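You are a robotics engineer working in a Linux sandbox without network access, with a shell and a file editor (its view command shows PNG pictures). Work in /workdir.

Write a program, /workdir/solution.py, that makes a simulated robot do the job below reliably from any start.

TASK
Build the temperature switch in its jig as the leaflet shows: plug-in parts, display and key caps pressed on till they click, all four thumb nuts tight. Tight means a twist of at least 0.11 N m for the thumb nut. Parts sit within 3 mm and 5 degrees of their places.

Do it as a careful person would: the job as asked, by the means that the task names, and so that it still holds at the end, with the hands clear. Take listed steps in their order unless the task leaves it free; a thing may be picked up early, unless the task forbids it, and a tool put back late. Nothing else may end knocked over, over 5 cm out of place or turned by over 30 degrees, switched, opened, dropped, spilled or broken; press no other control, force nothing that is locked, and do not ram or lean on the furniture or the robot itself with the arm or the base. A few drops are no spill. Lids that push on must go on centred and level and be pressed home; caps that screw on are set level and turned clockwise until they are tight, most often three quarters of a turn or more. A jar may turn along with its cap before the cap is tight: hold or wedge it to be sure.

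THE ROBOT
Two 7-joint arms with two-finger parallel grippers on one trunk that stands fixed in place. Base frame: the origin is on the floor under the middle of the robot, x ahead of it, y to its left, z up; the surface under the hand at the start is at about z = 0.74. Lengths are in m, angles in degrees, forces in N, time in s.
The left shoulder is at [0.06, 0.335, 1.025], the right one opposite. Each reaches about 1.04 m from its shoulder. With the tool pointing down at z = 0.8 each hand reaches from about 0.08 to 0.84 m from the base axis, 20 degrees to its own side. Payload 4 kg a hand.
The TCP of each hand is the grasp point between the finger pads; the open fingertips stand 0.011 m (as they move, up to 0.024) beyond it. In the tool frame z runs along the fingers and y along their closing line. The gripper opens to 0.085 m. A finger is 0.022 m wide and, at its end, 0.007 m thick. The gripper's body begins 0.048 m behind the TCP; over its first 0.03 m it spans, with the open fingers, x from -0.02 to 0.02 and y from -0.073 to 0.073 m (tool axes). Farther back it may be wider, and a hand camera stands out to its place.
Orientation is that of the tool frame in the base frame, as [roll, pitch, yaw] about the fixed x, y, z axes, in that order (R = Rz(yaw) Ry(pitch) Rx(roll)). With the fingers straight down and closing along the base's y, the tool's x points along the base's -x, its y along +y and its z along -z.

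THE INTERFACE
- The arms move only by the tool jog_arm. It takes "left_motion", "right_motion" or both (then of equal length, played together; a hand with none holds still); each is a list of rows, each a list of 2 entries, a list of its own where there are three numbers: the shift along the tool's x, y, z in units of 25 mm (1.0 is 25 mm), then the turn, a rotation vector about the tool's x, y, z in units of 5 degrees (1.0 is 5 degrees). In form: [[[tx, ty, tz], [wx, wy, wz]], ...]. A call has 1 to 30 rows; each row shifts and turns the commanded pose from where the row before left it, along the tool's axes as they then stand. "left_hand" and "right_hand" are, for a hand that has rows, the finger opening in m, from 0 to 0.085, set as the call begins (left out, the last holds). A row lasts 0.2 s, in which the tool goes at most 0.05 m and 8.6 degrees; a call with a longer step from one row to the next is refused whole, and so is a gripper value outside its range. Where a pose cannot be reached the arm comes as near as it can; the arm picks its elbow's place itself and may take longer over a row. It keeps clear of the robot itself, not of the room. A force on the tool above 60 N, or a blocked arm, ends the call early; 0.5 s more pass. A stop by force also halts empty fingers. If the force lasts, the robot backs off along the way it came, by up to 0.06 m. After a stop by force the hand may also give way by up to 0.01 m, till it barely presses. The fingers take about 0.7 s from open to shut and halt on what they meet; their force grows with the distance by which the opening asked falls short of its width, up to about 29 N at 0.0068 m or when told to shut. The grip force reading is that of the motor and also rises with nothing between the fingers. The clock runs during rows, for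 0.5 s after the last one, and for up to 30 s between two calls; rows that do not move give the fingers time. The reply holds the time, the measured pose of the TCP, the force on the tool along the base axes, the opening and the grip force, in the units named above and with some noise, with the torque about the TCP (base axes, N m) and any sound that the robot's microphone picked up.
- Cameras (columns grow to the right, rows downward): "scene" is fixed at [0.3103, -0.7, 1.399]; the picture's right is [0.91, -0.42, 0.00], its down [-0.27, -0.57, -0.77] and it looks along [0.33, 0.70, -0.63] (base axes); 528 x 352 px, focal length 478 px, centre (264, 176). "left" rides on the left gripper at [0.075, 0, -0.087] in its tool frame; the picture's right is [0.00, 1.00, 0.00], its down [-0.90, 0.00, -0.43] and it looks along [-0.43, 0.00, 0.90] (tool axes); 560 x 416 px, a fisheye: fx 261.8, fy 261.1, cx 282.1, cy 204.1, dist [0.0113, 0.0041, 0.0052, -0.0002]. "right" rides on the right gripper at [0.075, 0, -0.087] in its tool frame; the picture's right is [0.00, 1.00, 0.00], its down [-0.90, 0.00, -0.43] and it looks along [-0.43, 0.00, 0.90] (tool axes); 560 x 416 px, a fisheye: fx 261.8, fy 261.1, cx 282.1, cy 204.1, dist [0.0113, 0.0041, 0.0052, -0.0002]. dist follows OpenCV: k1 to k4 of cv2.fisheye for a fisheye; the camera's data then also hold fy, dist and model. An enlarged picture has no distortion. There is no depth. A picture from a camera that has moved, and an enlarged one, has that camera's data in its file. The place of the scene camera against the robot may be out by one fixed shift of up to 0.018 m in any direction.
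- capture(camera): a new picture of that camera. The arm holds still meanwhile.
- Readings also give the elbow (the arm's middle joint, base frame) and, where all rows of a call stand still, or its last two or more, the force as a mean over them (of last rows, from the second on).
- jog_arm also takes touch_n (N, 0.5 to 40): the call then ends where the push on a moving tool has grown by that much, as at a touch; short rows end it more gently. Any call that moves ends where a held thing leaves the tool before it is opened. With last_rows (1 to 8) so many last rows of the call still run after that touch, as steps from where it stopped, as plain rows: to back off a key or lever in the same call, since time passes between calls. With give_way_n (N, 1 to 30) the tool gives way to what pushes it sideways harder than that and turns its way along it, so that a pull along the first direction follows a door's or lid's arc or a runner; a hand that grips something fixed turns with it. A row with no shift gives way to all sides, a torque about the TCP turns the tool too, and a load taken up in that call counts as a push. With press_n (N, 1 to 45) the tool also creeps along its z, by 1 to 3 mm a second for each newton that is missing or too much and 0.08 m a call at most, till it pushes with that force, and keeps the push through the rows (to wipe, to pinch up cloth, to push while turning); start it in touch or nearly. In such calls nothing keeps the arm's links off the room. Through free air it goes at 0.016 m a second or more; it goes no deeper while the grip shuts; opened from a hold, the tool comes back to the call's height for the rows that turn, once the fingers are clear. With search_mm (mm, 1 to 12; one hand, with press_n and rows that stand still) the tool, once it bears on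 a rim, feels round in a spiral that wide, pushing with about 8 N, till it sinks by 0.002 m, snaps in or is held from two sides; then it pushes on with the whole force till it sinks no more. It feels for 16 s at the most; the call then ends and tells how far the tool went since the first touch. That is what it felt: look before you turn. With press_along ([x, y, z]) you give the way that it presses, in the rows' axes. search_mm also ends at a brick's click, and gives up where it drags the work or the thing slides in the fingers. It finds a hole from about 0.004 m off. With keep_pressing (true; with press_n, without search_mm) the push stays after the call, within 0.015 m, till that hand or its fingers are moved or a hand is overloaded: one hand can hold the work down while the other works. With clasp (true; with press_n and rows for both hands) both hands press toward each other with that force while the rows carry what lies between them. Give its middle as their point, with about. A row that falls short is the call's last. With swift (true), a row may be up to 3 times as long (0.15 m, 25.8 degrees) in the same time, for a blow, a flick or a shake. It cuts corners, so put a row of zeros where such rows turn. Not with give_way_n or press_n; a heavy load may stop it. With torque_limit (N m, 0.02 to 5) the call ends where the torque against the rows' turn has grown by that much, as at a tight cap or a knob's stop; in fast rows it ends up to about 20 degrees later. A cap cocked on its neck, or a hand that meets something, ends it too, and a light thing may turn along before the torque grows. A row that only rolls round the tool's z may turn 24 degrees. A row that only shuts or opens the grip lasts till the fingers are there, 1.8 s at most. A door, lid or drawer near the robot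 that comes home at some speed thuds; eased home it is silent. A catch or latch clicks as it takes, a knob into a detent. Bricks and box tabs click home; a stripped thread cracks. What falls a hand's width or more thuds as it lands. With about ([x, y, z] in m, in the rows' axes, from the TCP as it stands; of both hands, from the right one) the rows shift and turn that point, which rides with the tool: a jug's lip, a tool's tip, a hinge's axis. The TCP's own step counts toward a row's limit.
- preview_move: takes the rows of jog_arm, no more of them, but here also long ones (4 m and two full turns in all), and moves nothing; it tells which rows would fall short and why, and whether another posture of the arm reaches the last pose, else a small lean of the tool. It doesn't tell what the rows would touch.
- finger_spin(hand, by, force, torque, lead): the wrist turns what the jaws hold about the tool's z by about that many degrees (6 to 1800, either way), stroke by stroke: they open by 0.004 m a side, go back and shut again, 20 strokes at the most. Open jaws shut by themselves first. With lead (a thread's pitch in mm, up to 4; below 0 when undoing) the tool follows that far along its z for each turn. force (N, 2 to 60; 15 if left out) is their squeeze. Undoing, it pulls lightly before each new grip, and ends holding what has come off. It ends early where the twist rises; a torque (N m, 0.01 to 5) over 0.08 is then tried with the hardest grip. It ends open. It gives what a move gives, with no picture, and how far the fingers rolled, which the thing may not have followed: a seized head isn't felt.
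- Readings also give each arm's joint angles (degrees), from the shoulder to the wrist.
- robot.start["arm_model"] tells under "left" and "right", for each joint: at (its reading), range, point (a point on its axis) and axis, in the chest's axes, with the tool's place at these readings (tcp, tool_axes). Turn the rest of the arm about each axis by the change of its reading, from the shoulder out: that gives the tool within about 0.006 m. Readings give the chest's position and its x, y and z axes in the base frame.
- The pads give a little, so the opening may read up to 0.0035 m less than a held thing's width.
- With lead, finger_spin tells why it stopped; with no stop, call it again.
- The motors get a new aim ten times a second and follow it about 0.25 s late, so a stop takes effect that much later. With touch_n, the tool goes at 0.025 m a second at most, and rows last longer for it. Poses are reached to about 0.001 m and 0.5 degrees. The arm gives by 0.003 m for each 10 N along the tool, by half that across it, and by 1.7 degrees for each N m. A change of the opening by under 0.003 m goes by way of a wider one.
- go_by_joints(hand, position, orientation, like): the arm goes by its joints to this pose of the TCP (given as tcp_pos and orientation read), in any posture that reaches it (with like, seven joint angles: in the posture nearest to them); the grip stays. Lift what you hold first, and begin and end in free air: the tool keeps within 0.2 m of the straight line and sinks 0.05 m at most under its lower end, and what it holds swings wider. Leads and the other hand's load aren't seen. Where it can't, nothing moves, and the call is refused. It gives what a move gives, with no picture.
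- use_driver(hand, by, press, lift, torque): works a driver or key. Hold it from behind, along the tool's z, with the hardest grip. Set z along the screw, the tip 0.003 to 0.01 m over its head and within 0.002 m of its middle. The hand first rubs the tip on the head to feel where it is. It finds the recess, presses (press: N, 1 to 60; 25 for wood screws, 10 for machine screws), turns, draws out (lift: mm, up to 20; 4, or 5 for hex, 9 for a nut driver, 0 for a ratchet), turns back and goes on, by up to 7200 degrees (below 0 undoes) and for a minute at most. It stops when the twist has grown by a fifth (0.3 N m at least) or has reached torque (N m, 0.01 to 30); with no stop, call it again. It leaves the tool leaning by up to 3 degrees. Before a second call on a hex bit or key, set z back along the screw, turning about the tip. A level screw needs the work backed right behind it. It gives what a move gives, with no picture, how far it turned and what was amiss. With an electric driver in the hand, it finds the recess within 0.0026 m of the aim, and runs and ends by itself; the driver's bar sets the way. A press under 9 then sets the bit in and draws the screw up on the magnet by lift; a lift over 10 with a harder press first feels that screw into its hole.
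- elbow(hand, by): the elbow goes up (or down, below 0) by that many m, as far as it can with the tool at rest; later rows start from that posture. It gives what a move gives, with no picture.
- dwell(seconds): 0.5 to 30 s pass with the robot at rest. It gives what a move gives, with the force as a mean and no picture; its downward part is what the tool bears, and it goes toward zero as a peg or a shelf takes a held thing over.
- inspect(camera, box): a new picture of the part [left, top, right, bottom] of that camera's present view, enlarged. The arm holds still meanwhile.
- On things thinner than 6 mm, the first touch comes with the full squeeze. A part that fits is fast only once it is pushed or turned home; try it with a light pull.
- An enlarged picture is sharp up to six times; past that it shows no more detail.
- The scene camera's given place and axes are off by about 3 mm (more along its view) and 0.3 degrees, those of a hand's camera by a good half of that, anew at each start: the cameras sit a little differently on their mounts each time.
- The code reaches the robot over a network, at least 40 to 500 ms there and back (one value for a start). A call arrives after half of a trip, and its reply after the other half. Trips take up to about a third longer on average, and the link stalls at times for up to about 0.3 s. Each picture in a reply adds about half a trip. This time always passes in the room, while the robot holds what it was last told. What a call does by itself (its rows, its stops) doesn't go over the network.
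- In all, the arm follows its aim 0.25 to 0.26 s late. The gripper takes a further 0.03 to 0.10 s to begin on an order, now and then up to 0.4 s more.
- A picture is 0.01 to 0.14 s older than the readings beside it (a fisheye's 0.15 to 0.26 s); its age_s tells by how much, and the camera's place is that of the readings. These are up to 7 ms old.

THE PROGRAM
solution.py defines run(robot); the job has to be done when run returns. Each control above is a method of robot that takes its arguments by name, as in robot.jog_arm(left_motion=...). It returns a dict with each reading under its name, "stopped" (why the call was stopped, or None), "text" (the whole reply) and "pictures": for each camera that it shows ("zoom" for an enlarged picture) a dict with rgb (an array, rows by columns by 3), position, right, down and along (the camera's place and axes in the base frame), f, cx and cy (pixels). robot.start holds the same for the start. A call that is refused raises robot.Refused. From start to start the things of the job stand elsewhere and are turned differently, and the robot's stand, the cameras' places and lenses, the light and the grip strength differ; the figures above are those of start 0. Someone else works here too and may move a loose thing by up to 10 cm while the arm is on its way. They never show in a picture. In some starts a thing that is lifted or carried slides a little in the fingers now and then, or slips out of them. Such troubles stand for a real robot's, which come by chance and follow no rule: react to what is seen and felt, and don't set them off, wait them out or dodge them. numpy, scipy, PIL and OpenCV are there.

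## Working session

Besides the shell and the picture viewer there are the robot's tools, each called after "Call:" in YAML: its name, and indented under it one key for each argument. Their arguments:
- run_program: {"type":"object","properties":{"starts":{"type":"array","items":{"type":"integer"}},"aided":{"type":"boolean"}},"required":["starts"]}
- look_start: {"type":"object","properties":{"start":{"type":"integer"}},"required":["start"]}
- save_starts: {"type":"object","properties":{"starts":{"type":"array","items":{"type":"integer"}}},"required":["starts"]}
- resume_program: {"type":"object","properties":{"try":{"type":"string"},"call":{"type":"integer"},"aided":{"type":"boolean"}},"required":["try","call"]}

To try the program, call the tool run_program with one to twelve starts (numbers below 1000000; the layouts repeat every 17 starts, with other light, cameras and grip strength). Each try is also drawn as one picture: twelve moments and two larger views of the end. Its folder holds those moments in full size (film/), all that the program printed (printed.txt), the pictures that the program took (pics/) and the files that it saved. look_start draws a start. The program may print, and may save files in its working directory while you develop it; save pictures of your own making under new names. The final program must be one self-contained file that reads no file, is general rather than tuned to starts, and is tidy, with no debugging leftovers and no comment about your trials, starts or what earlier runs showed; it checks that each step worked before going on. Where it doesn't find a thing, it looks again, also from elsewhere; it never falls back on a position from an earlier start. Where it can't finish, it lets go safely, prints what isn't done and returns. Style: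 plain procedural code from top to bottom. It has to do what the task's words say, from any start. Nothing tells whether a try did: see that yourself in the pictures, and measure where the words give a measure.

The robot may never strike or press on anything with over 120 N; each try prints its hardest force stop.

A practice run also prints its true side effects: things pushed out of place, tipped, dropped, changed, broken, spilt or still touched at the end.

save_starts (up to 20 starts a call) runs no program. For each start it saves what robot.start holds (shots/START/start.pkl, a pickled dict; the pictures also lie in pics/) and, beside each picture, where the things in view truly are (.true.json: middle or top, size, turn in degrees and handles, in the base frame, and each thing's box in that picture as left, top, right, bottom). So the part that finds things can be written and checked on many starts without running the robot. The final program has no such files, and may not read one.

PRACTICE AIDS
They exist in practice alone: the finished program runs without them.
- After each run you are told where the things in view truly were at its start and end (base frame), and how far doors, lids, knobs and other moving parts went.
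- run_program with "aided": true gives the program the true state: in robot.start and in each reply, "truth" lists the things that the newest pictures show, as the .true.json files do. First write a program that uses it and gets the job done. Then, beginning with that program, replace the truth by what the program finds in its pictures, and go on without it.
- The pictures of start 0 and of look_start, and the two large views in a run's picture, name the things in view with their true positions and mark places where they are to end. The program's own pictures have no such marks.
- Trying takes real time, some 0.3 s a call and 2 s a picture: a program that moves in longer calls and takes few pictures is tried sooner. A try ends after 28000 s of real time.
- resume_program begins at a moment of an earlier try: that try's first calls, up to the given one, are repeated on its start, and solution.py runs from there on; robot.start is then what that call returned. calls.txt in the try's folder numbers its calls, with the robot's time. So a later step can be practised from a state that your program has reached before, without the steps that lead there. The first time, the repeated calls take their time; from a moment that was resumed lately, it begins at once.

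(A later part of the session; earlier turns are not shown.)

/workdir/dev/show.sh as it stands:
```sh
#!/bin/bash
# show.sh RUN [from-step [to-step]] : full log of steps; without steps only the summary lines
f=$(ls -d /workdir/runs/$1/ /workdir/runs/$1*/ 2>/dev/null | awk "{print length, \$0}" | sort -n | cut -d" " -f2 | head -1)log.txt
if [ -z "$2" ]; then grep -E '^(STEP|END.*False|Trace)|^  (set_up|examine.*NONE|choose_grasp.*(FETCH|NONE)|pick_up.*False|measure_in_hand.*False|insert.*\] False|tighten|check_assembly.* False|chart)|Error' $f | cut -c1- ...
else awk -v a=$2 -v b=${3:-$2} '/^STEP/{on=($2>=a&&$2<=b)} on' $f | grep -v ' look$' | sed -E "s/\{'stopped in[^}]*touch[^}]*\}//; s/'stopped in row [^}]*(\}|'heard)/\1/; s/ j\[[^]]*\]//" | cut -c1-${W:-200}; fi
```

Call:
run_program:
  starts: [2,7,4,11]
  aided: true

```text
start 2: the program ran to its end; ended at 2333 s after 699 calls; force stops 0; side effects: none; picture: runs/021_start2/film.png
truly, at the start (base frame, m): power board middle [0.58, 0.23, 0.763], turned -90.0 degrees; board pillar middle [0.667, 0.137, 0.762], turned -146.0 degrees; board pillar middle [0.522, 0.108, 0.762], turned 21.0 degrees; board pillar middle [0.523, -0.095, 0.762], turned 63.0 degrees; board pillar middle [0.769, 0.124, 0.762], turned 54.0 degrees; display board middle [0.664, 0.23, 0.765], turned -90.0 degrees; case cover middle [0.842, 0.381, 0.76], turned -87.0 degrees; plug-in relay middle [0.505, 0.143, 0.759], turned -35.0 degrees; blade fuse middle [0.66, 0.382, 0.76], turned -74.0 degrees; buzzer middle [0.693, 0.014, 0.758], turned 124.0 degrees; output connector middle [0.755, 0.168, 0.759], turned 100.0 degrees; display module middle [0.703, -0.187, 0.757], turned -138.0 degrees; key cap middle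 [0.69, 0.064, 0.757], turned 140.0 degrees; key cap middle [0.77, 0.045, 0.757], turned 149.0 degrees; key cap middle [0.497, 0.005, 0.757], turned 12.0 degrees; key cap middle [0.716, -0.278, 0.757], turned 87.0 degrees
truly, at the end (base frame, m): power board middle [0.59, 0.071, 0.765], turned -90.0 degrees; board pillar middle [0.569, 0.123, 0.775], turned -159.0 degrees; board pillar middle [0.611, 0.019, 0.775], turned 20.0 degrees; board pillar middle [0.57, 0.019, 0.775], turned 59.0 degrees; board pillar middle [0.61, 0.123, 0.775], turned 111.0 degrees; display board middle [0.59, 0.071, 0.79], turned -89.0 degrees; case cover middle [0.59, 0.071, 0.777], turned -90.0 degrees; plug-in relay middle [0.59, 0.106, 0.772], turned -89.0 degrees; buzzer middle [0.59, 0.06, 0.771], turned 74.0 degrees; output connector middle [0.59, 0.036, 0.772], turned 91.0 degrees; display module middle [0.59, 0.071, 0.793], turned -89.0 degrees; key cap middle [0.601, 0.105, 0.797], turned -157.0 degrees; key cap middle [0.578, 0.105, 0.797], turned 111.0 degrees; key cap middle [0.602, 0.037, 0.797], turned -83.0 degrees; key cap middle [0.579, 0.037, 0.797], turned 99.0 degrees; thumb nut middle [0.57, 0.019, 0.803], turned 154.0 degrees
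The temperature switch is built.

start 7: the program ran to its end; ended at 2048 s after 648 calls; force stops 0; side effects: none; picture: runs/021_start7/film.png
truly, at the start (base frame, m): power board middle [0.58, 0.13, 0.763], turned -90.0 degrees; board pillar middle [0.811, -0.311, 0.751], turned -112.0 degrees; board pillar middle [0.732, 0.027, 0.762], turned 32.0 degrees; board pillar middle [0.7, -0.099, 0.762], turned -167.0 degrees; board pillar middle [0.707, -0.042, 0.762], turned 83.0 degrees; display board middle [0.664, 0.13, 0.765], turned -90.0 degrees; case cover middle [0.755, 0.13, 0.771], turned -90.0 degrees; plug-in relay middle [0.711, 0.3, 0.759], turned 11.0 degrees; blade fuse middle [0.743, 0.264, 0.76], turned -167.0 degrees; buzzer middle [0.848, 0.214, 0.746], turned -70.0 degrees; output connector middle [0.508, 0.181, 0.759], turned -135.0 degrees; display module middle [0.519, -0.217, 0.757], turned 116.0 degrees; key cap middle [0.625, -0.247, 0.757], turned 104.0 degrees; key cap middle [0.794, -0.1, 0.757], turned -58.0 degrees; key cap middle [0.64, -0.366, 0.757], turned 67.0 degrees; key cap middle [0.51, -0.149, 0.757], turned -41.0 degrees
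truly, at the end (base frame, m): power board middle [0.59, -0.029, 0.765], turned -89.0 degrees; board pillar middle [0.57, -0.081, 0.775], turned -71.0 degrees; board pillar middle [0.611, -0.081, 0.775], turned 119.0 degrees; board pillar middle [0.569, 0.022, 0.775], turned -169.0 degrees; display board middle [0.59, -0.029, 0.79], turned -89.0 degrees; case cover middle [0.59, -0.029, 0.777], turned -90.0 degrees; plug-in relay middle [0.59, 0.006, 0.772], turned -89.0 degrees; blade fuse middle [0.59, -0.018, 0.773], turned 91.0 degrees; buzzer middle [0.59, -0.04, 0.771], turned 91.0 degrees; output connector middle [0.591, -0.064, 0.772], turned -89.0 degrees; display module middle [0.59, -0.029, 0.793], turned 91.0 degrees; key cap middle [0.601, 0.005, 0.797], turned 159.0 degrees; key cap middle [0.578, 0.005, 0.797], turned -84.0 degrees; key cap middle [0.602, -0.063, 0.797], turned 13.0 degrees; key cap middle [0.579, -0.063, 0.797], turned -63.0 degrees; thumb nut middle [0.61, 0.023, 0.803], turned -6.0 degrees
The temperature switch is built.

start 4: the program ran to its end; ended at 2289 s after 707 calls; force stops 0; side effects: none; picture: runs/021_start4/film.png
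truly, at the start (base frame, m): power board middle [0.58, 0.13, 0.763], turned -90.0 degrees; board pillar middle [0.812, -0.336, 0.751], turned 160.0 degrees; board pillar middle [0.753, -0.039, 0.762], turned 96.0 degrees; board pillar middle [0.69, -0.172, 0.762], turned -120.0 degrees; board pillar middle [0.565, -0.184, 0.762], turned 171.0 degrees; display board middle [0.664, 0.13, 0.765], turned -90.0 degrees; case cover middle [0.755, 0.13, 0.771], turned -90.0 degrees; plug-in relay middle [0.847, 0.265, 0.748], turned -123.0 degrees; blade fuse middle [0.762, 0.268, 0.76], turned 77.0 degrees; buzzer middle [0.668, 0.255, 0.758], turned -13.0 degrees; output connector middle [0.667, 0.213, 0.759], turned -76.0 degrees; display module middle [0.52, -0.038, 0.757], turned -144.0 degrees; key cap middle [0.588, -0.269, 0.757], turned -168.0 degrees; key cap middle [0.669, -0.066, 0.757], turned -61.0 degrees; key cap middle [0.532, -0.093, 0.757], turned -60.0 degrees; key cap middle [0.705, -0.245, 0.757], turned 93.0 degrees
truly, at the end (base frame, m): power board middle [0.59, -0.029, 0.765], turned -89.0 degrees; board pillar middle [0.57, -0.081, 0.775], turned -157.0 degrees; board pillar middle [0.569, 0.023, 0.775], turned -148.0 degrees; board pillar middle [0.61, 0.023, 0.775], turned -105.0 degrees; board pillar middle [0.611, -0.08, 0.775], turned 77.0 degrees; display board middle [0.59, -0.029, 0.79], turned -89.0 degrees; case cover middle [0.591, -0.028, 0.777], turned -90.0 degrees; plug-in relay middle [0.59, 0.006, 0.772], turned -89.0 degrees; blade fuse middle [0.59, -0.018, 0.773], turned 91.0 degrees; buzzer middle [0.591, -0.04, 0.771], turned -2.0 degrees; output connector middle [0.591, -0.064, 0.772], turned -89.0 degrees; display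 module middle [0.59, -0.029, 0.793], turned -89.0 degrees; key cap middle [0.601, 0.006, 0.797], turned -169.0 degrees; key cap middle [0.578, 0.005, 0.797], turned -136.0 degrees; key cap middle [0.602, -0.062, 0.797], turned -106.0 degrees; key cap middle [0.579, -0.063, 0.797], turned 107.0 degrees
The temperature switch is built.

start 11: the program ran to its end; ended at 2510 s after 900 calls; force stops 0; side effects: none; picture: runs/021_start11/film.png
truly, at the start (base frame, m): power board middle [0.58, 0.23, 0.763], turned -90.0 degrees; board pillar middle [0.769, -0.128, 0.762], turned 91.0 degrees; board pillar middle [0.743, -0.125, 0.762], turned 24.0 degrees; board pillar middle [0.656, -0.07, 0.762], turned -72.0 degrees; board pillar middle [0.693, -0.26, 0.762], turned -176.0 degrees; display board middle [0.664, 0.23, 0.765], turned -90.0 degrees; case cover middle [0.755, 0.23, 0.771], turned -90.0 degrees; plug-in relay middle [0.712, 0.319, 0.759], turned -48.0 degrees; blade fuse middle [0.731, 0.054, 0.76], turned -105.0 degrees; buzzer middle [0.651, 0.107, 0.758], turned -84.0 degrees; output connector middle [0.666, 0.148, 0.759], turned 0.0 degrees; display module middle [0.846, 0.389, 0.746], turned 61.0 degrees; key cap middle [0.602, -0.031, 0.757], turned -166.0 degrees; key cap middle [0.784, -0.202, 0.757], turned -131.0 degrees; key cap middle [0.567, -0.119, 0.757], turned -133.0 degrees; key cap middle [0.772, 0.146, 0.757], turned -121.0 degrees
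truly, at the end (base frame, m): power board middle [0.59, 0.071, 0.765], turned -89.0 degrees; board pillar middle [0.569, 0.123, 0.775], turned 161.0 degrees; board pillar middle [0.611, 0.02, 0.775], turned -166.0 degrees; board pillar middle [0.57, 0.019, 0.775], turned -65.0 degrees; board pillar middle [0.61, 0.123, 0.775], turned -67.0 degrees; display board middle [0.589, 0.072, 0.79], turned -90.0 degrees; case cover middle [0.59, 0.072, 0.777], turned -90.0 degrees; plug-in relay middle [0.589, 0.106, 0.772], turned -89.0 degrees; buzzer middle [0.59, 0.061, 0.771], turned -138.0 degrees; output connector middle [0.591, 0.037, 0.772], turned -89.0 degrees; display module middle [0.589, 0.072, 0.793], turned -90.0 degrees; key cap middle [0.601, 0.106, 0.797], turned 118.0 degrees; key cap middle [0.578, 0.106, 0.797], turned -165.0 degrees; key cap middle [0.601, 0.038, 0.797], turned 150.0 degrees; key cap middle [0.578, 0.038, 0.797], turned -50.0 degrees; thumb nut middle [0.569, 0.123, 0.803], turned 132.0 degrees
The temperature switch is built.
```

```bash
cd /workdir; for s in 2 7 4 11; do echo == $s; W=170 dev/show.sh 021_start$s | grep -v '^  chart' | grep -v 'check_assembly.* True' | grep -v 'tighten.*True' | grep -v set_up; done
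```

```text
== 2
[0 power c44 t109] [1 connector c70 t162] [2 buzzer c95 t212] [3 fuse c120 t259] [4 relay c145 t308] [5 pillar c165 t355] [6 pillar c190 t403] [7 pillar c211 t446]
  choose_grasp [1.6s] left cost 47.7 FETCH up [0. 0. 1.] gap 19 [766.98 125.25 781.56] lean [-3.1 -7.4] yaw 157.2
[8 pillar c252 t545] [9 display c279 t600] [10 green c305 t652]
  insert [0.2s] False clicked False err [ 0.05  0.18 18.37]
[11 yellow c347 t749] [12 blue c373 t804]
  choose_grasp [1.3s] right cost 52.3 FETCH up [0. 0. 1.] gap 20 [767.7   43.55 778.46] lean [ 11.9 -20.9] yaw -150.4
[13 red c407 t889] [14 display c434 t948] [15 cover c455 t998]
  choose_grasp [0.2s] left cost 51.1 FETCH up [0. 0. 1.] gap 76 [836.88 380.71 781.47] lean [  0.7 -14. ] yaw -87.2
[16 nut c499 t1104]
[17 nut c538 t1362]
[18 nut c579 t1639]
  choose_grasp [1.2s] right cost 48.0 FETCH up [0. 0. 1.] gap 24 [ 737.28 -230.92  776.04] lean [ 0. -0.] yaw -162.0
[19 nut c637 t1955]

== 7
[0 power c42 t86] [1 connector c67 t127] [2 buzzer c92 t171]
  choose_grasp [0.3s] left cost 62.7 FETCH up [ 0.   -0.17  0.98] gap 21 [836.64 210.12 766.47] lean [  5.4 -14.8] yaw 20.1
[3 fuse c133 t254] [4 relay c159 t302] [5 pillar c180 t347] [6 pillar c200 t391] [7 pillar c225 t434]
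  choose_grasp [1.4s] right cost 47.1 FETCH up [0. 0. 1.] gap 19 [727.84  23.94 780.95] lean [ 10.3 -12.2] yaw -139.9
[8 pillar c257 t496]
  choose_grasp [1.5s] right cost 49.2 FETCH up [0. 0. 1.] gap 19 [ 811.43 -310.49  771.54] lean [  2.6 -15.8] yaw -170.6
[9 display c291 t570] [10 green c316 t614] [11 yellow c337 t656] [12 blue c363 t704]
  choose_grasp [1.5s] right cost 53.3 FETCH up [0. 0. 1.] gap 20 [ 785.04 -101.29  778.06] lean [  2.4 -15.8] yaw -171.6
[13 red c397 t782] [14 display c423 t828] [15 cover c443 t867]
  choose_grasp [0.2s] left cost 50.1 FETCH up [0. 0. 1.] gap 73 [752.12 130.32 792.8 ] lean [-0. -8.] yaw 90.0
[16 nut c484 t947]
[17 nut c519 t1200]
[18 nut c559 t1454]
[19 nut c594 t1712]

== 4
[0 power c42 t98] [1 connector c62 t138] [2 buzzer c88 t188] [3 fuse c109 t229] [4 relay c134 t276]
  choose_grasp [0.6s] left cost 48.2 FETCH up [0. 0. 1.] gap 24 [839.96 270.47 767.44] lean [-13.1 -20.1] yaw 146.9
[5 pillar c173 t370] [6 pillar c195 t421]
  choose_grasp [1.5s] right cost 47.2 FETCH up [0. 0. 1.] gap 19 [749.1  -42.08 781.05] lean [ 10.4 -12.1] yaw -139.3
[7 pillar c229 t495] [8 pillar c254 t545]
  examine [4.6s] pillar -> NONE
  choose_grasp [1.5s] right cost 49.0 FETCH up [0. 0. 1.] gap 19 [ 812.43 -335.77  771.64] lean [  2.6 -15.8] yaw -170.5
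[9 display c302 t653] [10 green c324 t698] [11 yellow c352 t757] [12 blue c375 t807]
  pick_up [0.0s] False share 0.07 
  examine [2.9s] blue cap -> NONE
[13 red c428 t915] [14 display c450 t960] [15 cover c475 t1010]
  choose_grasp [0.2s] left cost 49.2 FETCH up [0. 0. 1.] gap 73 [752.54 130.68 789.93] lean [-0. -8.] yaw 89.7
[16 nut c517 t1102]
[17 nut c558 t1389]
[18 nut c601 t1650]
  choose_grasp [1.1s] right cost 50.8 FETCH up [0. 0. 1.] gap 24 [ 779.36 -183.1   777.34] lean [ 1.2 -7.9] yaw -171.4
[19 nut c652 t1940]

== 11
[0 power c43 t89] [1 connector c66 t131]
  choose_grasp [0.5s] left cost 46.2 FETCH up [0. 0. 1.] gap 21 [666.23 148.3  776.05] lean [0. 0.] yaw 90.5
[2 buzzer c105 t203] [3 fuse c130 t247]
  choose_grasp [0.6s] left cost 46.8 FETCH up [0. 0. 1.] gap 15 [728.57  55.11 777.37] lean [-2.1 -7.7] yaw 164.9
  measure_in_hand [0.2s] False [ 0.26  0.01 33.22] tilt 172.2 yaw -180.0 agree 0.8 TRUE [('blade fuse', [-0.3, 0.7, 2.4], 90.0, 0)]
  insert [0.3s] False clicked False err [ 0.02  0.03 17.28]
[4 relay c183 t348] [5 pillar c210 t400]
  choose_grasp [1.6s] right cost 46.8 FETCH up [0. 0. 1.] gap 19 [ 740.29 -123.41  781.56] lean [-3.2 -7.3] yaw 156.3
[6 pillar c244 t474]
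  choose_grasp [1.6s] right cost 47.3 FETCH up [0. 0. 1.] gap 19 [ 764.16 -130.67  781.05] lean [  8.3 -13.7] yaw -148.8
[7 pillar c278 t542]
  choose_grasp [1.5s] right cost 45.0 FETCH up [0. 0. 1.] gap 19 [ 692.76 -259.53  778.76] lean [ 0. -0.] yaw -153.2
[8 pillar c315 t617]
  examine [5.3s] pillar -> NONE
  examine [2.9s] pillar -> NONE
  examine [4.6s] pillar -> NONE
  examine [5.2s] pillar -> NONE
[9 display c381 t740] [10 green c401 t778]
  choose_grasp [1.3s] left cost 49.8 FETCH up [0. 0. 1.] gap 20 [769.08 147.15 777.35] lean [-2.7 -7.5] yaw 160.2
  pick_up [0.0s] False share 0.45 
  examine [1.4s] green cap -> NONE
[11 yellow c453 t881] [12 blue c480 t932]
  choose_grasp [1.3s] right cost 48.4 FETCH up [0. 0. 1.] gap 20 [ 780.56 -203.07  777.35] lean [ 2.4 -7.6] yaw -162.7
[13 red c514 t1009] [14 display c541 t1053]
  choose_grasp [0.5s] left cost 49.0 FETCH up [0. 0. 1.] gap 53 [840.46 391.75 764.97] lean [ -7.8 -14. ] yaw 151.0
  insert [0.2s] False clicked False err [-0.11  0.11 18.62]
[15 cover c593 t1170]
  examine [1.4s] cover -> NONE
[16 nut c653 t1265]
[17 nut c693 t1516]
  insert [0.0s] False clicked False err [-38.31  44.04  19.09]
  choose_grasp [0.3s] left cost 391.6 FETCH up [0.46 0.89 0.  ] gap 24 [503.57 174.   777.29] lean [  8.7 -13.7] yaw 32.4
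  pick_up [0.1s] False share 0.75 
  choose_grasp [0.3s] left cost 416.4 FETCH up [0.   0.17 0.98] gap 24 [538.6  189.62 777.31] lean [-8.8 13.4] yaw -146.7
[18 nut c781 t1885]
  examine [0.7s] nut -> NONE
  choose_grasp [1.3s] left cost 49.1 FETCH up [0. 0. 1.] gap 24 [705.39 -14.19 777.34] lean [-4.3 -6.7] yaw 147.4
[19 nut c841 t2177]
  examine [0.7s] nut -> NONE
```

```bash
cd /workdir; W=190 dev/show.sh 021_start2 10 | sed -n 5,22p; echo; W=190 dev/show.sh 021_start11 14 | grep -v '^    #' | sed -n 5,14p;  echo; W=190 dev/show.sh 021_start11 10 | sed -n 4,34p | grep -v "^  chart" | cut -c1-170; W=190 dev/show.sh 021_start4 12 | grep -v '^    #' | cut -c1-170 | head -12
```

```text
  identify [1.6s] ['connector', 'green cap'] 2v at [ 716.83 -278.33  759.8 ] -> green cap 0.89 [ 716.25 -277.87  750.47] tilt 0.2 yaw 1.3
  examine [1.7s] green cap -> green cap [ 716.22 -277.74  750.8 ] tilt 0.0 yaw 3.8 TRUE [('key cap', [-0.2, -0.3, 0.3], 87.0, 0)]
  choose_grasp [0.0s] right cost 0.2 direct gap 19 [ 716.22 -277.74  778.76] lean [-0. -0.] yaw -161.2
    #311 t672 r r20 {'right_hand': 18.8} [ 715.5 -277.8  802.4] lean [0. 0.] yaw -161.0 F[0.0, 0.6, 0.0] w18.6  
    #313 t676 r r8 {'touch_n': 4} [ 716.4 -278.2  777.1] lean [-0.   0.1] yaw -161.5 F[0.4, 0.4, 0.4] w18.6  
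    #314 t678 r r3 {'right_hand': 0.0} [ 716.5 -278.1  777.4] lean [-0.   0.1] yaw -161.5 F[0.6, 0.0, -0.7] w10.6  
    #315 t679 r r4  [ 717.2 -277.9  783.5] lean [-0.   0.1] yaw -161.5 F[0.0, 0.1, -0.8] w10.6  
  pick_up [0.1s] True share 0.82 [ 0.    0.   26.43] tilt 180.0 yaw 180.0
    #316 t685 r r23  [580.   36.3 835.6] lean [ 0.4 -0.1] yaw -150.1 F[-0.5, 0.1, 0.5] w10.6  
  measure_in_hand [0.2s] True [-0.17 -0.01 26.43] tilt 180.0 yaw -180.0 agree 0.68 TRUE [('key cap', [0.1, -0.4, -0.1], 98.0, 1)]
  insert [0.2s] False clicked False err [ 0.05  0.18 18.37]
  choose_spot [0.6s] [560.12 -59.89 777.23] lean [ 0. -0.] yaw -135.0 rise 0.0
    #318 t690 r r13  [559.7 -59.9 791.3] lean [ 0.1 -0.1] yaw -134.9 F[0.0, -0.1, 0.4] w10.6  
    #319 t693 r r14 {'touch_n': 2} [560.2 -60.1 777.5] lean [ 0.1 -0.1] yaw -134.9 F[-0.7, 0.2, 0.7] w10.6  stopped in row 11 (right hand): TOUCH
    #320 t694 r r2 {'right_hand': 18.6} [560.2 -60.1 777.4] lean [ 0.1 -0.1] yaw -134.9 F[-0.5, 0.8, 0.1] w18.8  
    #321 t696 r r8  [559.4 -59.3 841.6] lean [ 0.1 -0.1] yaw -134.9 F[0.2, -0.2, 1.0] w18.8  
    #322 t701 r r13 {'right_hand': 85.0} [ 629.7 -145.   863.8] lean [-0.3 -0.1] yaw -90.2 F[-0.1, 0.3, 0.4] w85.4  
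    #324 t704 r r9 {'right_hand': 85.0} [529.9 -55.7 863.5] lean [-0.3 -0.1] yaw -90.2 F[0.1, 0.0, 0.4] w85.4  

  pick_up [0.1s] True share 0.93 [-1.46 -0.02 26.5 ] tilt 164.0 yaw -90.0
  choose_spot [0.5s] [564.16 -55.81 776.68] lean [-11.3  11.3] yaw 45.0 rise 0.0
  identify [5.3s] ['relay', 'display', 'blue cap'] 2v at [559.58 -58.78 756.39] -> display 0.85 [558.87 -58.8  750.47] tilt 0.9 yaw 135.3
  examine [5.4s] display -> display [558.81 -58.9  750.8 ] tilt 0.0 yaw 135.3 TRUE [('display module', [0.2, -0.1, 0.4], -45.0, 0)]
  choose_grasp [0.0s] right cost 1.2 direct gap 32 [558.81 -58.9  780.4 ] lean [ 0. -0.] yaw -44.7
  pick_up [0.1s] True share 0.93 [-0.33 -0.01 28.38] tilt 180.0 yaw 180.0
  measure_in_hand [0.2s] True [-0.53 -0.23 28.38] tilt 179.7 yaw -180.0 agree 0.84 TRUE [('display module', [0.2, -0.4, 0.6], -90.0, 0)]
  insert [0.2s] False clicked False err [-0.11  0.11 18.62]
  choose_spot [0.5s] [560.4  -59.41 779.18] lean [-0.3  0.1] yaw -105.0 rise 0.0
  identify [4.9s] ['relay', 'display', 'blue cap'] 2v at [559.59 -59.11 756.4 ] -> display 0.77 [559.61 -58.94 750.45] tilt 0.5 yaw -104.9

  identify [3.1s] ['connector', 'green cap'] 2v at [771.24 146.13 759.8 ] -> green cap 0.76 [771.98 146.56 749.86] tilt 2.1 yaw 7.7
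  examine [3.2s] green cap -> green cap [771.81 146.17 750.8 ] tilt 0.0 yaw 10.2 TRUE [('key cap', [0.2, -0.2, 0.3], -121.0, 0)]
  choose_grasp [1.3s] left cost 49.8 FETCH up [0. 0. 1.] gap 20 [769.08 147.15 777.35] lean [-2.7 -7.5] yaw 160.2
    #406 t794 l r21 {'left_hand': 19.8} [768.2 147.  810.1] lean [-2.4 -8.2] yaw 160.3 F[-2.0, 0.3, 10.0] w19.6  
    #407 t799 l r20  [ 431.2  403.8 1015.6] lean [-0.   0.6] yaw 90.1 F[-1.0, 0.7, -1.0] w19.1  
    #408 t804 l r21 {'left_hand': 19.8} [766.5 146.7 810.3] lean [-2.6 -8. ] yaw 160.0 F[-4.2, -1.1, 19.3] w19.1  
  pick_up [0.0s] False share 0.45 
    #409 t806 l r6  [760.1 149.9 826.3] lean [-2.9 -7.1] yaw 160.0 F[0.9, -0.5, 0.4] w19.1  
    #410 t811 l r22 {'left_hand': 85.0} [731.  251.9 863.4] lean [-0.2  0.2] yaw 90.1 F[-0.6, 0.4, 0.1] w85.3  
    #412 t813 l r9 {'left_hand': 85.0} [721.5 140.6 862.8] lean [-0.2  0.2] yaw 90.1 F[-0.8, -1.0, 0.3] w85.3  
  identify [1.3s] ['connector', 'green cap'] 2v at [771.81 146.17 756.73] -> connector 0.00 [771.81 146.17 750.8 ] tilt 0.0 yaw 0.0
  examine [1.4s] green cap -> NONE
    #414 t817 l r9 {'left_hand': 85.0} [ 648.5  144.4 1009.4] lean [0.2 0. ] yaw 90.1 F[-0.5, 0.0, -0.1] w85.3  
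    #417 t820 l r11 {'left_hand': 85.0} [ 649.9  375.1 1010.3] lean [0.2 0. ] yaw 90.1 F[-0.1, 0.6, -0.1] w85.3  
    #420 t823 l r8  [ 429.   399.4 1020.2] lean [0.2 0. ] yaw 90.2 F[-0.5, 0.1, 0.6] w85.3  
    #421 t826 r r13 {'right_hand': 85.0} [ 650.1 -144.2 1008.5] lean [0.1 0.2] yaw -90.1 F[0.6, 0.2, -0.2] w85.1  
    #424 t829 r r11 {'right_hand': 85.0} [ 649.3 -376.5 1008.5] lean [0.1 0.2] yaw -90.1 F[0.7, 0.6, 0.0] w85.1  
    #427 t834 r r8  [ 429.9 -398.7 1017.6] lean [0.1 0.1] yaw -90.2 F[-0.3, 0.0, 0.1] w85.1  
    #428 t838 l r15 {'left_hand': 85.0} [730.4 242.8 863.4] lean [-0.1 -0.1] yaw 89.7 F[0.1, -0.5, 0.3] w85.3  
    #430 t840 l r9 {'left_hand': 85.0} [661.1 152.4 862.6] lean [-0.1 -0.1] yaw 89.7 F[0.2, -0.8, 0.3] w85.3  
  identify [2.1s] ['connector', 'green cap'] 2v at [700.16 158.6  759.8 ] -> green cap 0.80 [700.78 158.73 750.84] tilt 1.6 yaw -1.7
  examine [2.1s] green cap -> green cap [700.84 158.8  750.8 ] tilt 0.0 yaw -9.7 TRUE [('key cap', [0.2, 0.2, 0.3], -120.0, 0)]
  choose_grasp [1.3s] left cost 0.9 direct gap 19 [700.84 158.8  778.76] lean [-0.  0.] yaw 140.3
    #432 t847 l r15 {'left_hand': 18.8} [700.9 159.5 803.4] lean [-0.2  0.1] yaw 140.1 F[0.2, 0.0, -0.9] w18.5  
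    #434 t850 l r8 {'touch_n': 4} [701.6 158.8 778.9] lean [-0.1  0.2] yaw 140.1 F[-0.3, -0.1, -1.1] w18.5  
    #435 t851 l r3 {'left_hand': 0.0} [701.7 158.8 779.1] lean [-0.2  0.1] yaw 140.6 F[-0.1, -1.0, 0.6] w10.9  
    #436 t852 l r4  [700.9 159.1 785.5] lean [-0.2  0.1] yaw 140.6 F[0.0, -0.1, -0.1] w10.9  
  pick_up [0.0s] True share 0.85 [-0.55 -0.02 28.1 ] tilt 180.0 yaw 180.0
    #437 t857 l r21  [578.   38.2 837.6] lean [0.1 0. ] yaw -150.1 F[0.5, 1.0, -0.7] w10.9  
  measure_in_hand [0.1s] True [-0.42 -0.01 28.1 ] tilt 180.0 yaw 180.0 agree 0.65 TRUE [('key cap', [-0.6, -0.0, -0.4], -51.0, 1)]
STEP 12 blue cap call 375 t 807.0
  identify [2.8s] ['relay', 'display', 'blue cap'] 2v at [669.57 -66.09 759.8 ] -> blue cap 0.84 [669.25 -65.5  750.75] tilt 0.3 yaw 1.4
  examine [2.9s] blue cap -> blue cap [669.27 -65.55 750.8 ] tilt 0.0 yaw 6.0 TRUE [('key cap', [-0.3, -0.4, 0.3], -61.0, 0)]
  choose_grasp [0.0s] right cost 0.8 direct gap 19 [669.27 -65.55 778.76] lean [0. 0.] yaw -144.0
  pick_up [0.0s] False share 0.07 
  identify [2.9s] ['relay', 'display', 'blue cap'] 2v at [669.27 -65.55 756.73] -> relay 0.00 [669.27 -65.55 750.8 ] tilt 0.0 yaw 0.0
  examine [2.9s] blue cap -> NONE
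  chart [2.9s] blu132(690,-117) blu832(519,-37) dar10818(761,134) dar1638(447,443) dar291(843,435) dar3595(607,-3) dar737(533,-42) dar746(618,-30) red124(589,-269) whi42(
  identify [2.5s] ['relay', 'display', 'blue cap'] 2v at [ 690.49 -117.34  759.8 ] -> blue cap 0.88 [ 690.49 -117.2   750.52] tilt 0.8 yaw 17.1
  examine [2.6s] blue cap -> blue cap [ 690.51 -117.32  750.8 ] tilt 0.0 yaw 35.4 TRUE [('key cap', [-0.5, 0.3, 0.3], -72.0, 0)]
  choose_grasp [1.3s] right cost 0.8 direct gap 19 [ 690.51 -117.32  778.76] lean [-0.  0.] yaw -144.6
  pick_up [0.1s] True share 0.83 [ 0.2   0.02 27.45] tilt 180.0 yaw 0.0
```

```bash
cd /workdir; W=190 dev/show.sh 021_start11 17 | sed -E "s/'by': 360, 'force': 20, 'torque': 0.15, 'lead': 0.7//" | sed -n 4,90p | cut -c1-175; W=190 dev/show.sh 021_start11 15 | grep -v '^    #' | cut -c1-170 | head -8
```

```text
  identify [2.1s] ['nut', 'yellow cap'] 2v at [509.56 197.2  759.8 ] -> nut 0.84 [509.77 197.14 750.7 ] tilt 0.6 yaw 16.7
  examine [2.2s] nut -> nut [509.83 197.03 750.8 ] tilt 0.0 yaw 33.2
  choose_grasp [0.0s] left cost 0.1 direct gap 23 [509.83 197.03 780.74] lean [0. 0.] yaw 138.2
    #698 t1528 l r14 {'left_hand': 23.0} [509.  196.1 803.7] lean [0.1 0.1] yaw 138.2 F[-0.7, 0.5, 0.4] w22.8  
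    #700 t1530 l r8 {'touch_n': 4} [509.7 196.3 781.1] lean [0.1 0.1] yaw 138.2 F[-0.1, -0.4, -0.5] w22.8  
    #701 t1531 l r3 {'left_hand': 0.0} [509.7 196.3 781.1] lean [0.1 0.1] yaw 138.2 F[-0.7, 0.9, 1.0] w14.0  
    #702 t1533 l r4  [509.3 197.  786.6] lean [0.1 0.1] yaw 138.2 F[-1.1, -0.1, -0.6] w14.0  
  pick_up [0.0s] True share 0.9 [-0.4  -0.   30.31] tilt 180.0 yaw 0.0
    #703 t1535 l r12  [531.3 167.2 847.2] lean [-0.3 -0.2] yaw 137.2 F[-1.0, -2.1, 1.5] w0.0  stopped in row 8 (left hand): the held thing left the tool
  insert [0.0s] False clicked False err [-38.31  44.04  19.09]
    #704 t1536 l r2 {'left_hand': 8.0} [532.1 171.1 846.9] lean [-0.1 -0.1] yaw 137.4 F[-0.2, 0.3, 0.4] w8.1  
    #705 t1537 l r3  [531.6 171.  859.6] lean [-0.2 -0.2] yaw 137.4 F[-0.4, 0.5, -0.5] w8.1  
    #706 t1540 l r12 {'left_hand': 85.0} [601.7 255.8 863.2] lean [-0.1  0.2] yaw 90.1 F[-0.2, 0.3, -0.8] w85.1  
    #708 t1543 l r10 {'left_hand': 85.0} [500.5 163.2 862. ] lean [-0.  0.] yaw 90.2 F[-0.5, 0.5, 0.2] w85.1  
  identify [3.2s] ['nut', 'yellow cap'] 2v at [531.07 167.35 770.8 ] -> nut 0.82 [514.33 180.88 757.42] tilt 90.0 yaw 122.5
    #710 t1549 l r10 {'left_hand': 85.0} [450.3 294.  864.3] lean [-0.  0.] yaw 90.2 F[0.0, -0.2, 0.0] w85.1  
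    #712 t1552 l r11 {'left_hand': 85.0} [621.  153.2 862.1] lean [-0.  0.] yaw 90.2 F[-1.1, 0.3, 0.1] w85.1  
  identify [5.8s] ['nut', 'yellow cap'] 4v at [531.07 167.35 770.8 ] -> nut 0.74 [514.33 180.84 757.44] tilt 89.8 yaw 122.5
  examine [9.1s] nut -> nut [514.33 180.84 757.44] tilt 89.8 yaw 122.5
  choose_grasp [0.3s] left cost 391.6 FETCH up [0.46 0.89 0.  ] gap 24 [503.57 174.   777.29] lean [  8.7 -13.7] yaw 32.4
    #714 t1562 l r17 {'left_hand': 24.0} [498.5 171.5 799.4] lean [  8.9 -13.6] yaw 32.1 F[0.8, -0.2, 0.4] w23.6  
    #716 t1565 l r8 {'touch_n': 4} [504.1 175.3 777.3] lean [  8.9 -13.6] yaw 32.1 F[0.6, -0.2, -0.7] w23.6  
    #717 t1566 l r3  [503.8 175.  777.4] lean [  8.7 -13.7] yaw 32.5 F[-0.9, 0.4, -0.4] w23.6  
    #718 t1567 l r3  [503.8 174.9 777.2] lean [  8.7 -13.7] yaw 32.5 F[0.7, -0.3, 0.6] w23.6  
    #719 t1568 l r3  [503.8 174.9 777.3] lean [  8.7 -13.7] yaw 32.5 F[-0.3, -0.8, -0.1] w23.6  
    #720 t1570 l r3  [503.3 173.2 777.4] lean [  8.7 -13.7] yaw 32.5 F[0.4, 0.0, 1.5] w23.6  
    #721 t1571 l r3 {'left_hand': 0.0} [503.7 173.2 778.6] lean [  8.6 -13.7] yaw 32.5 F[0.4, -1.5, 2.1] w9.2  
    #722 t1572 l r2 {'left_hand': 24.0} [503.5 174.2 777.3] lean [  8.6 -13.7] yaw 32.5 F[-0.7, 0.5, -0.3] w24.3  
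  pick_up [0.1s] False share 0.75 
    #723 t1574 l r8  [487.2 163.  841.7] lean [  8.5 -13.8] yaw 32.5 F[-0.4, -0.5, 0.7] w24.3  
    #724 t1579 l r16 {'left_hand': 85.0} [588.6 268.5 862.4] lean [ 0.2 -0.1] yaw 90.0 F[-0.2, -0.6, 0.5] w85.4  
    #726 t1582 l r9 {'left_hand': 85.0} [490.1 178.3 863. ] lean [ 0.1 -0.1] yaw 90.0 F[0.0, 1.0, -0.7] w85.4  
  identify [2.6s] ['nut', 'yellow cap'] 2v at [518.97 183.79 757.45] -> nut 0.80 [518.82 176.66 757.5 ] tilt 90.2 yaw 123.0
    #728 t1587 l r9 {'left_hand': 85.0} [458.8 309.3 862.8] lean [ 0.2 -0.1] yaw 90.0 F[-0.1, -0.2, 0.1] w85.4  
    #730 t1590 l r11 {'left_hand': 85.0} [607.1 168.6 862.7] lean [ 0.1 -0.1] yaw 90.0 F[-0.3, 0.3, 0.5] w85.4  
  identify [5.0s] ['nut', 'yellow cap'] 4v at [518.97 183.79 757.45] -> nut 0.77 [518.81 176.6  757.47] tilt 90.0 yaw 123.3
  examine [7.7s] nut -> nut [518.81 176.6  757.47] tilt 90.0 yaw 123.3
  choose_grasp [0.3s] left cost 416.4 FETCH up [0.   0.17 0.98] gap 24 [538.6  189.62 777.31] lean [-8.8 13.4] yaw -146.7
    #732 t1601 l r25 {'left_hand': 24.0} [544.3 193.4 800.9] lean [-8.9 13.3] yaw -146.8 F[0.8, 0.1, -0.1] w23.7  
    #734 t1603 l r8 {'touch_n': 4} [538.3 189.4 777.4] lean [-8.8 13.3] yaw -146.8 F[1.3, -0.4, 0.0] w23.7  
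    #735 t1604 l r3 {'left_hand': 0.0} [538.4 189.4 777.4] lean [-8.8 13.3] yaw -146.8 F[-0.9, 0.8, 0.2] w14.1  
    #736 t1606 l r4  [538.3 189.2 783.3] lean [-8.8 13.3] yaw -146.8 F[0.5, -0.8, -0.2] w14.1  
  pick_up [0.1s] True share 0.87 [-17.     0.01  25.36] tilt 106.0 yaw -90.1
  choose_spot [0.6s] [644.23 -84.26 778.5 ] lean [-61.8  16.6] yaw 75.0 rise 0.0
    #737 t1613 l r30  [651.  -58.2 844.3] lean [-61.9  16.5] yaw 75.1 F[0.0, -0.2, 0.4] w14.1  
    #738 t1615 l r5  [644.2 -84.1 792.2] lean [-62.   16.4] yaw 75.2 F[0.8, -0.1, 0.1] w14.1  
    #739 t1617 l r13 {'touch_n': 2} [644.5 -85.1 778.1] lean [-61.9  16.5] yaw 75.1 F[-0.7, 0.2, 0.9] w14.1  stopped in row 11 (left hand): TOUCH
    #740 t1619 l r2 {'left_hand': 22.1} [644.5 -85.1 778. ] lean [-61.9  16.5] yaw 75.1 F[0.2, -0.3, -1.2] w22.0  
    #741 t1621 l r9  [654.7 -45.8 841.8] lean [-62.   16.4] yaw 75.2 F[0.5, 0.1, -0.1] w22.0  
    #742 t1625 l r19  [ 431.1  402.3 1021.6] lean [0.1 0.3] yaw 89.8 F[0.4, -0.8, -0.2] w22.0  
    #743 t1629 r r15 {'right_hand': 85.0} [ 710.6 -185.4  864.2] lean [ 0.1 -0. ] yaw -90.1 F[-0.4, 0.5, -0.2] w85.2  
    #745 t1632 r r9 {'right_hand': 85.0} [611.8 -97.2 861.9] lean [ 0.1 -0. ] yaw -90.1 F[0.2, -0.5, 0.2] w85.2  
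  identify [2.7s] ['nut', 'yellow cap'] 2v at [ 640.29 -100.88  757.15] -> nut 0.79 [640.53 -99.53 751.01] tilt 0.5 yaw 13.9
  examine [2.7s] nut -> nut [640.5  -99.65 750.8 ] tilt 0.0 yaw 27.8
  choose_grasp [1.2s] right cost 1.2 direct gap 23 [640.5  -99.65 780.74] lean [ 0. -0.] yaw -137.2
    #747 t1639 r r14 {'right_hand': 23.0} [641.2 -99.4 804.7] lean [-0.  -0.1] yaw -137.4 F[0.4, -0.4, -0.7] w23.3  
    #749 t1641 r r8 {'touch_n': 4} [641.2 -98.4 781.2] lean [-0.  -0.1] yaw -137.4 F[0.2, 0.4, 0.7] w23.3  
    #750 t1643 r r3  [640.5 -99.5 781.3] lean [-0.  -0.1] yaw -137.4 F[0.0, -0.1, 0.2] w23.3  
    #751 t1644 r r3 {'right_hand': 0.0} [640.5 -99.5 781.3] lean [-0.  -0.1] yaw -136.9 F[0.2, -0.2, -0.2] w14.7  
    #752 t1645 r r4  [640.3 -99.7 787.1] lean [-0.  -0.1] yaw -136.9 F[-0.5, 0.5, 0.1] w14.7  
  pick_up [0.0s] True share 0.86 [-0.13 -0.01 30.36] tilt 180.0 yaw 180.0
    #753 t1650 r r21  [569.1 122.  846.4] lean [-0.1  0.2] yaw -44.3 F[0.0, -0.3, 0.7] w14.7  
  measure_in_hand [0.1s] True [ 0.38 -0.09 30.36] tilt 180.0 yaw 180.0 agree 0.79
    #755 t1652 r r7 {'touch_n': 4} [569.9 123.5 835.1] lean [-0.1  0.2] yaw -44.3 F[0.7, 0.0, -0.6] w14.7  
    #756 t1654 r r3  [569.9 123.5 835.2] lean [-0.1  0.2] yaw -44.3 F[0.6, 0.9, -0.7] w14.7  
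    #757 t1655 r r3  [568.9 122.9 836. ] lean [ 0.1 -0.2] yaw -44.3 F[0.3, -0.4, 0.8] w14.7  
    #758 t1656 r r3  [569.8 123.1 834.7] lean [ 0.1 -0.2] yaw -44.3 F[-0.6, 0.2, -0.8] w14.0  
    #759 t1658 r r8 {'touch_n': 4} [569.7 122.6 832.6] lean [ 0.1 -0.2] yaw -44.3 F[-0.7, 0.3, 0.7] w14.0  stopped in row 5 (right hand): TOUCH
    #760 t1675 r r4 {'press_n': 9, 'search_mm': 3} [569.2 123.6 830.7] lean [-0.   0.4] yaw -43.5 F[-2.7, -5.3, 8.5] w14.0 {'the right tool went since the first touch': [-0.00
  insert [0.2s] True clicked False err [-0.75  0.51  2.54]
    #761 t1676 r r3 {'press_n': 4} [569.3 124.  830.7] lean [-0.1  0.4] yaw -44.5 F[-2.3, -3.9, 4.4] w14.0  
    #762 t1699 r r0 {} [570.2 121.8 830.3] lean [0.4 0.1] yaw 135.5 F[-0.1, 0.1, -0.3] w22.7 {'fingers rolled': 360.0, 'strokes': 3} 
    #763 t1700 r r5 {'touch_n': 4} [569.7 123.6 828.4] lean [-0.1  0.1] yaw 135.5 F[0.5, 0.0, -0.7] w22.7  
    #764 t1731 r r0 {} [569.7 122.5 826.9] lean [0.1 0.4] yaw 135.6 F[-0.9, -0.5, -0.4] w21.8 {'fingers rolled': 360.0, 'strokes': 3} 
    #765 t1733 r r5 {'touch_n': 4} [569.2 123.7 827.9] lean [-0.2 -0.4] yaw 135.6 F[-0.7, 0.8, -0.4] w21.8  
    #766 t1763 r r0 {} [569.6 122.1 827.3] lean [-0.7 -0.1] yaw 135.5 F[1.1, 0.3, 1.0] w21.8 {'fingers rolled': 360.0, 'strokes': 3} 
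    #767 t1765 r r5 {'touch_n': 4} [569.2 122.7 828.3] lean [0.2 0.2] yaw 135.5 F[0.1, 0.8, 0.5] w21.8  
    #768 t1796 r r0 {} [569.2 122.  827.4] lean [0.4 0.2] yaw 135.3 F[0.7, 0.0, -0.2] w21.8 {'fingers rolled': 360.0, 'strokes': 3} 
    #769 t1797 r r5 {'touch_n': 4} [569.1 122.8 828.2] lean [-0.1 -0. ] yaw 135.3 F[-0.3, -0.5, 0.3] w21.8  
    #770 t1828 r r0 {} [570.4 122.  827.7] lean [-0.4  0.2] yaw 135.4 F[0.3, -0.3, 1.1] w21.8 {'fingers rolled': 360.0, 'strokes': 3} 
    #771 t1829 r r5 {'touch_n': 4} [568.5 123.1 828.5] lean [-0.1 -0.3] yaw 135.3 F[-0.2, 0.4, -1.1] w21.8  
    #772 t1830 r r3  [569.4 123.4 828.5] lean [-0.2 -0.2] yaw 135.3 F[-0.4, 0.1, -0.2] w21.8  
    #773 t1861 r r0 {} [569.3 121.8 828.1] lean [-0.  -0.1] yaw 134.9 F[-0.7, -0.3, 0.1] w21.8 {'fingers rolled': 360.0, 'strokes': 3} 
    #774 t1863 r r5 {'touch_n': 4} [570.2 123.5 829. ] lean [-0.  -0.1] yaw 134.9 F[0.1, -0.6, 0.0] w21.8  
    #775 t1864 r r3  [569.2 123.1 829.1] lean [-0.  -0.1] yaw 134.9 F[0.4, -0.3, 0.6] w21.8  
    #776 t1876 r r0 {} [569.5 122.1 829.2] lean [-0.   0.1] yaw 113.4 F[-0.3, 0.0, -0.6] w21.8 {'fingers rolled': 17.0, 'strokes': 2} the t
    #777 t1877 r r4  [570.  122.5 842.8] lean [-0.   0.1] yaw 113.4 F[0.2, 1.0, 0.3] w21.8  
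STEP 15 cover call 593 t 1170.2
  chart [2.1s] dar138(778,185) dar1418(767,251) dar152(664,256) dar164(664,188) dar2439(603,27) dar707(426,497) red22(610,18) red498(578,14) red636(576,125) whi107(739,23
  identify [1.4s] ['jig', 'cover'] 2v at [651.9   34.33 770.8 ] -> jig 0.00 [651.9   34.33 753.8 ] tilt 0.0 yaw 0.0
  examine [1.4s] cover -> NONE
  chart [2.4s] dar121(662,189) dar12258(763,236) dar154(662,258) dar214(590,131) dar220(446,499) dar453(764,550) whi26(742,255) whi57(742,242) whi75(742,224) yel196(510,1
  identify [2.6s] ['jig', 'cover'] 2v at [762.55 235.8  759.8 ] -> cover 0.76 [754.12 230.59 750.73] tilt 0.2 yaw -90.3
  examine [2.7s] cover -> cover [754.18 230.51 750.8 ] tilt 0.0 yaw -90.3 TRUE [('case cover', [-0.2, -0.5, -0.3], -90.0, 0)]
  choose_grasp [0.0s] left cost 8.5 direct gap 67 [754.18 230.51 793.59] lean [-0. -0.] yaw 89.7
```

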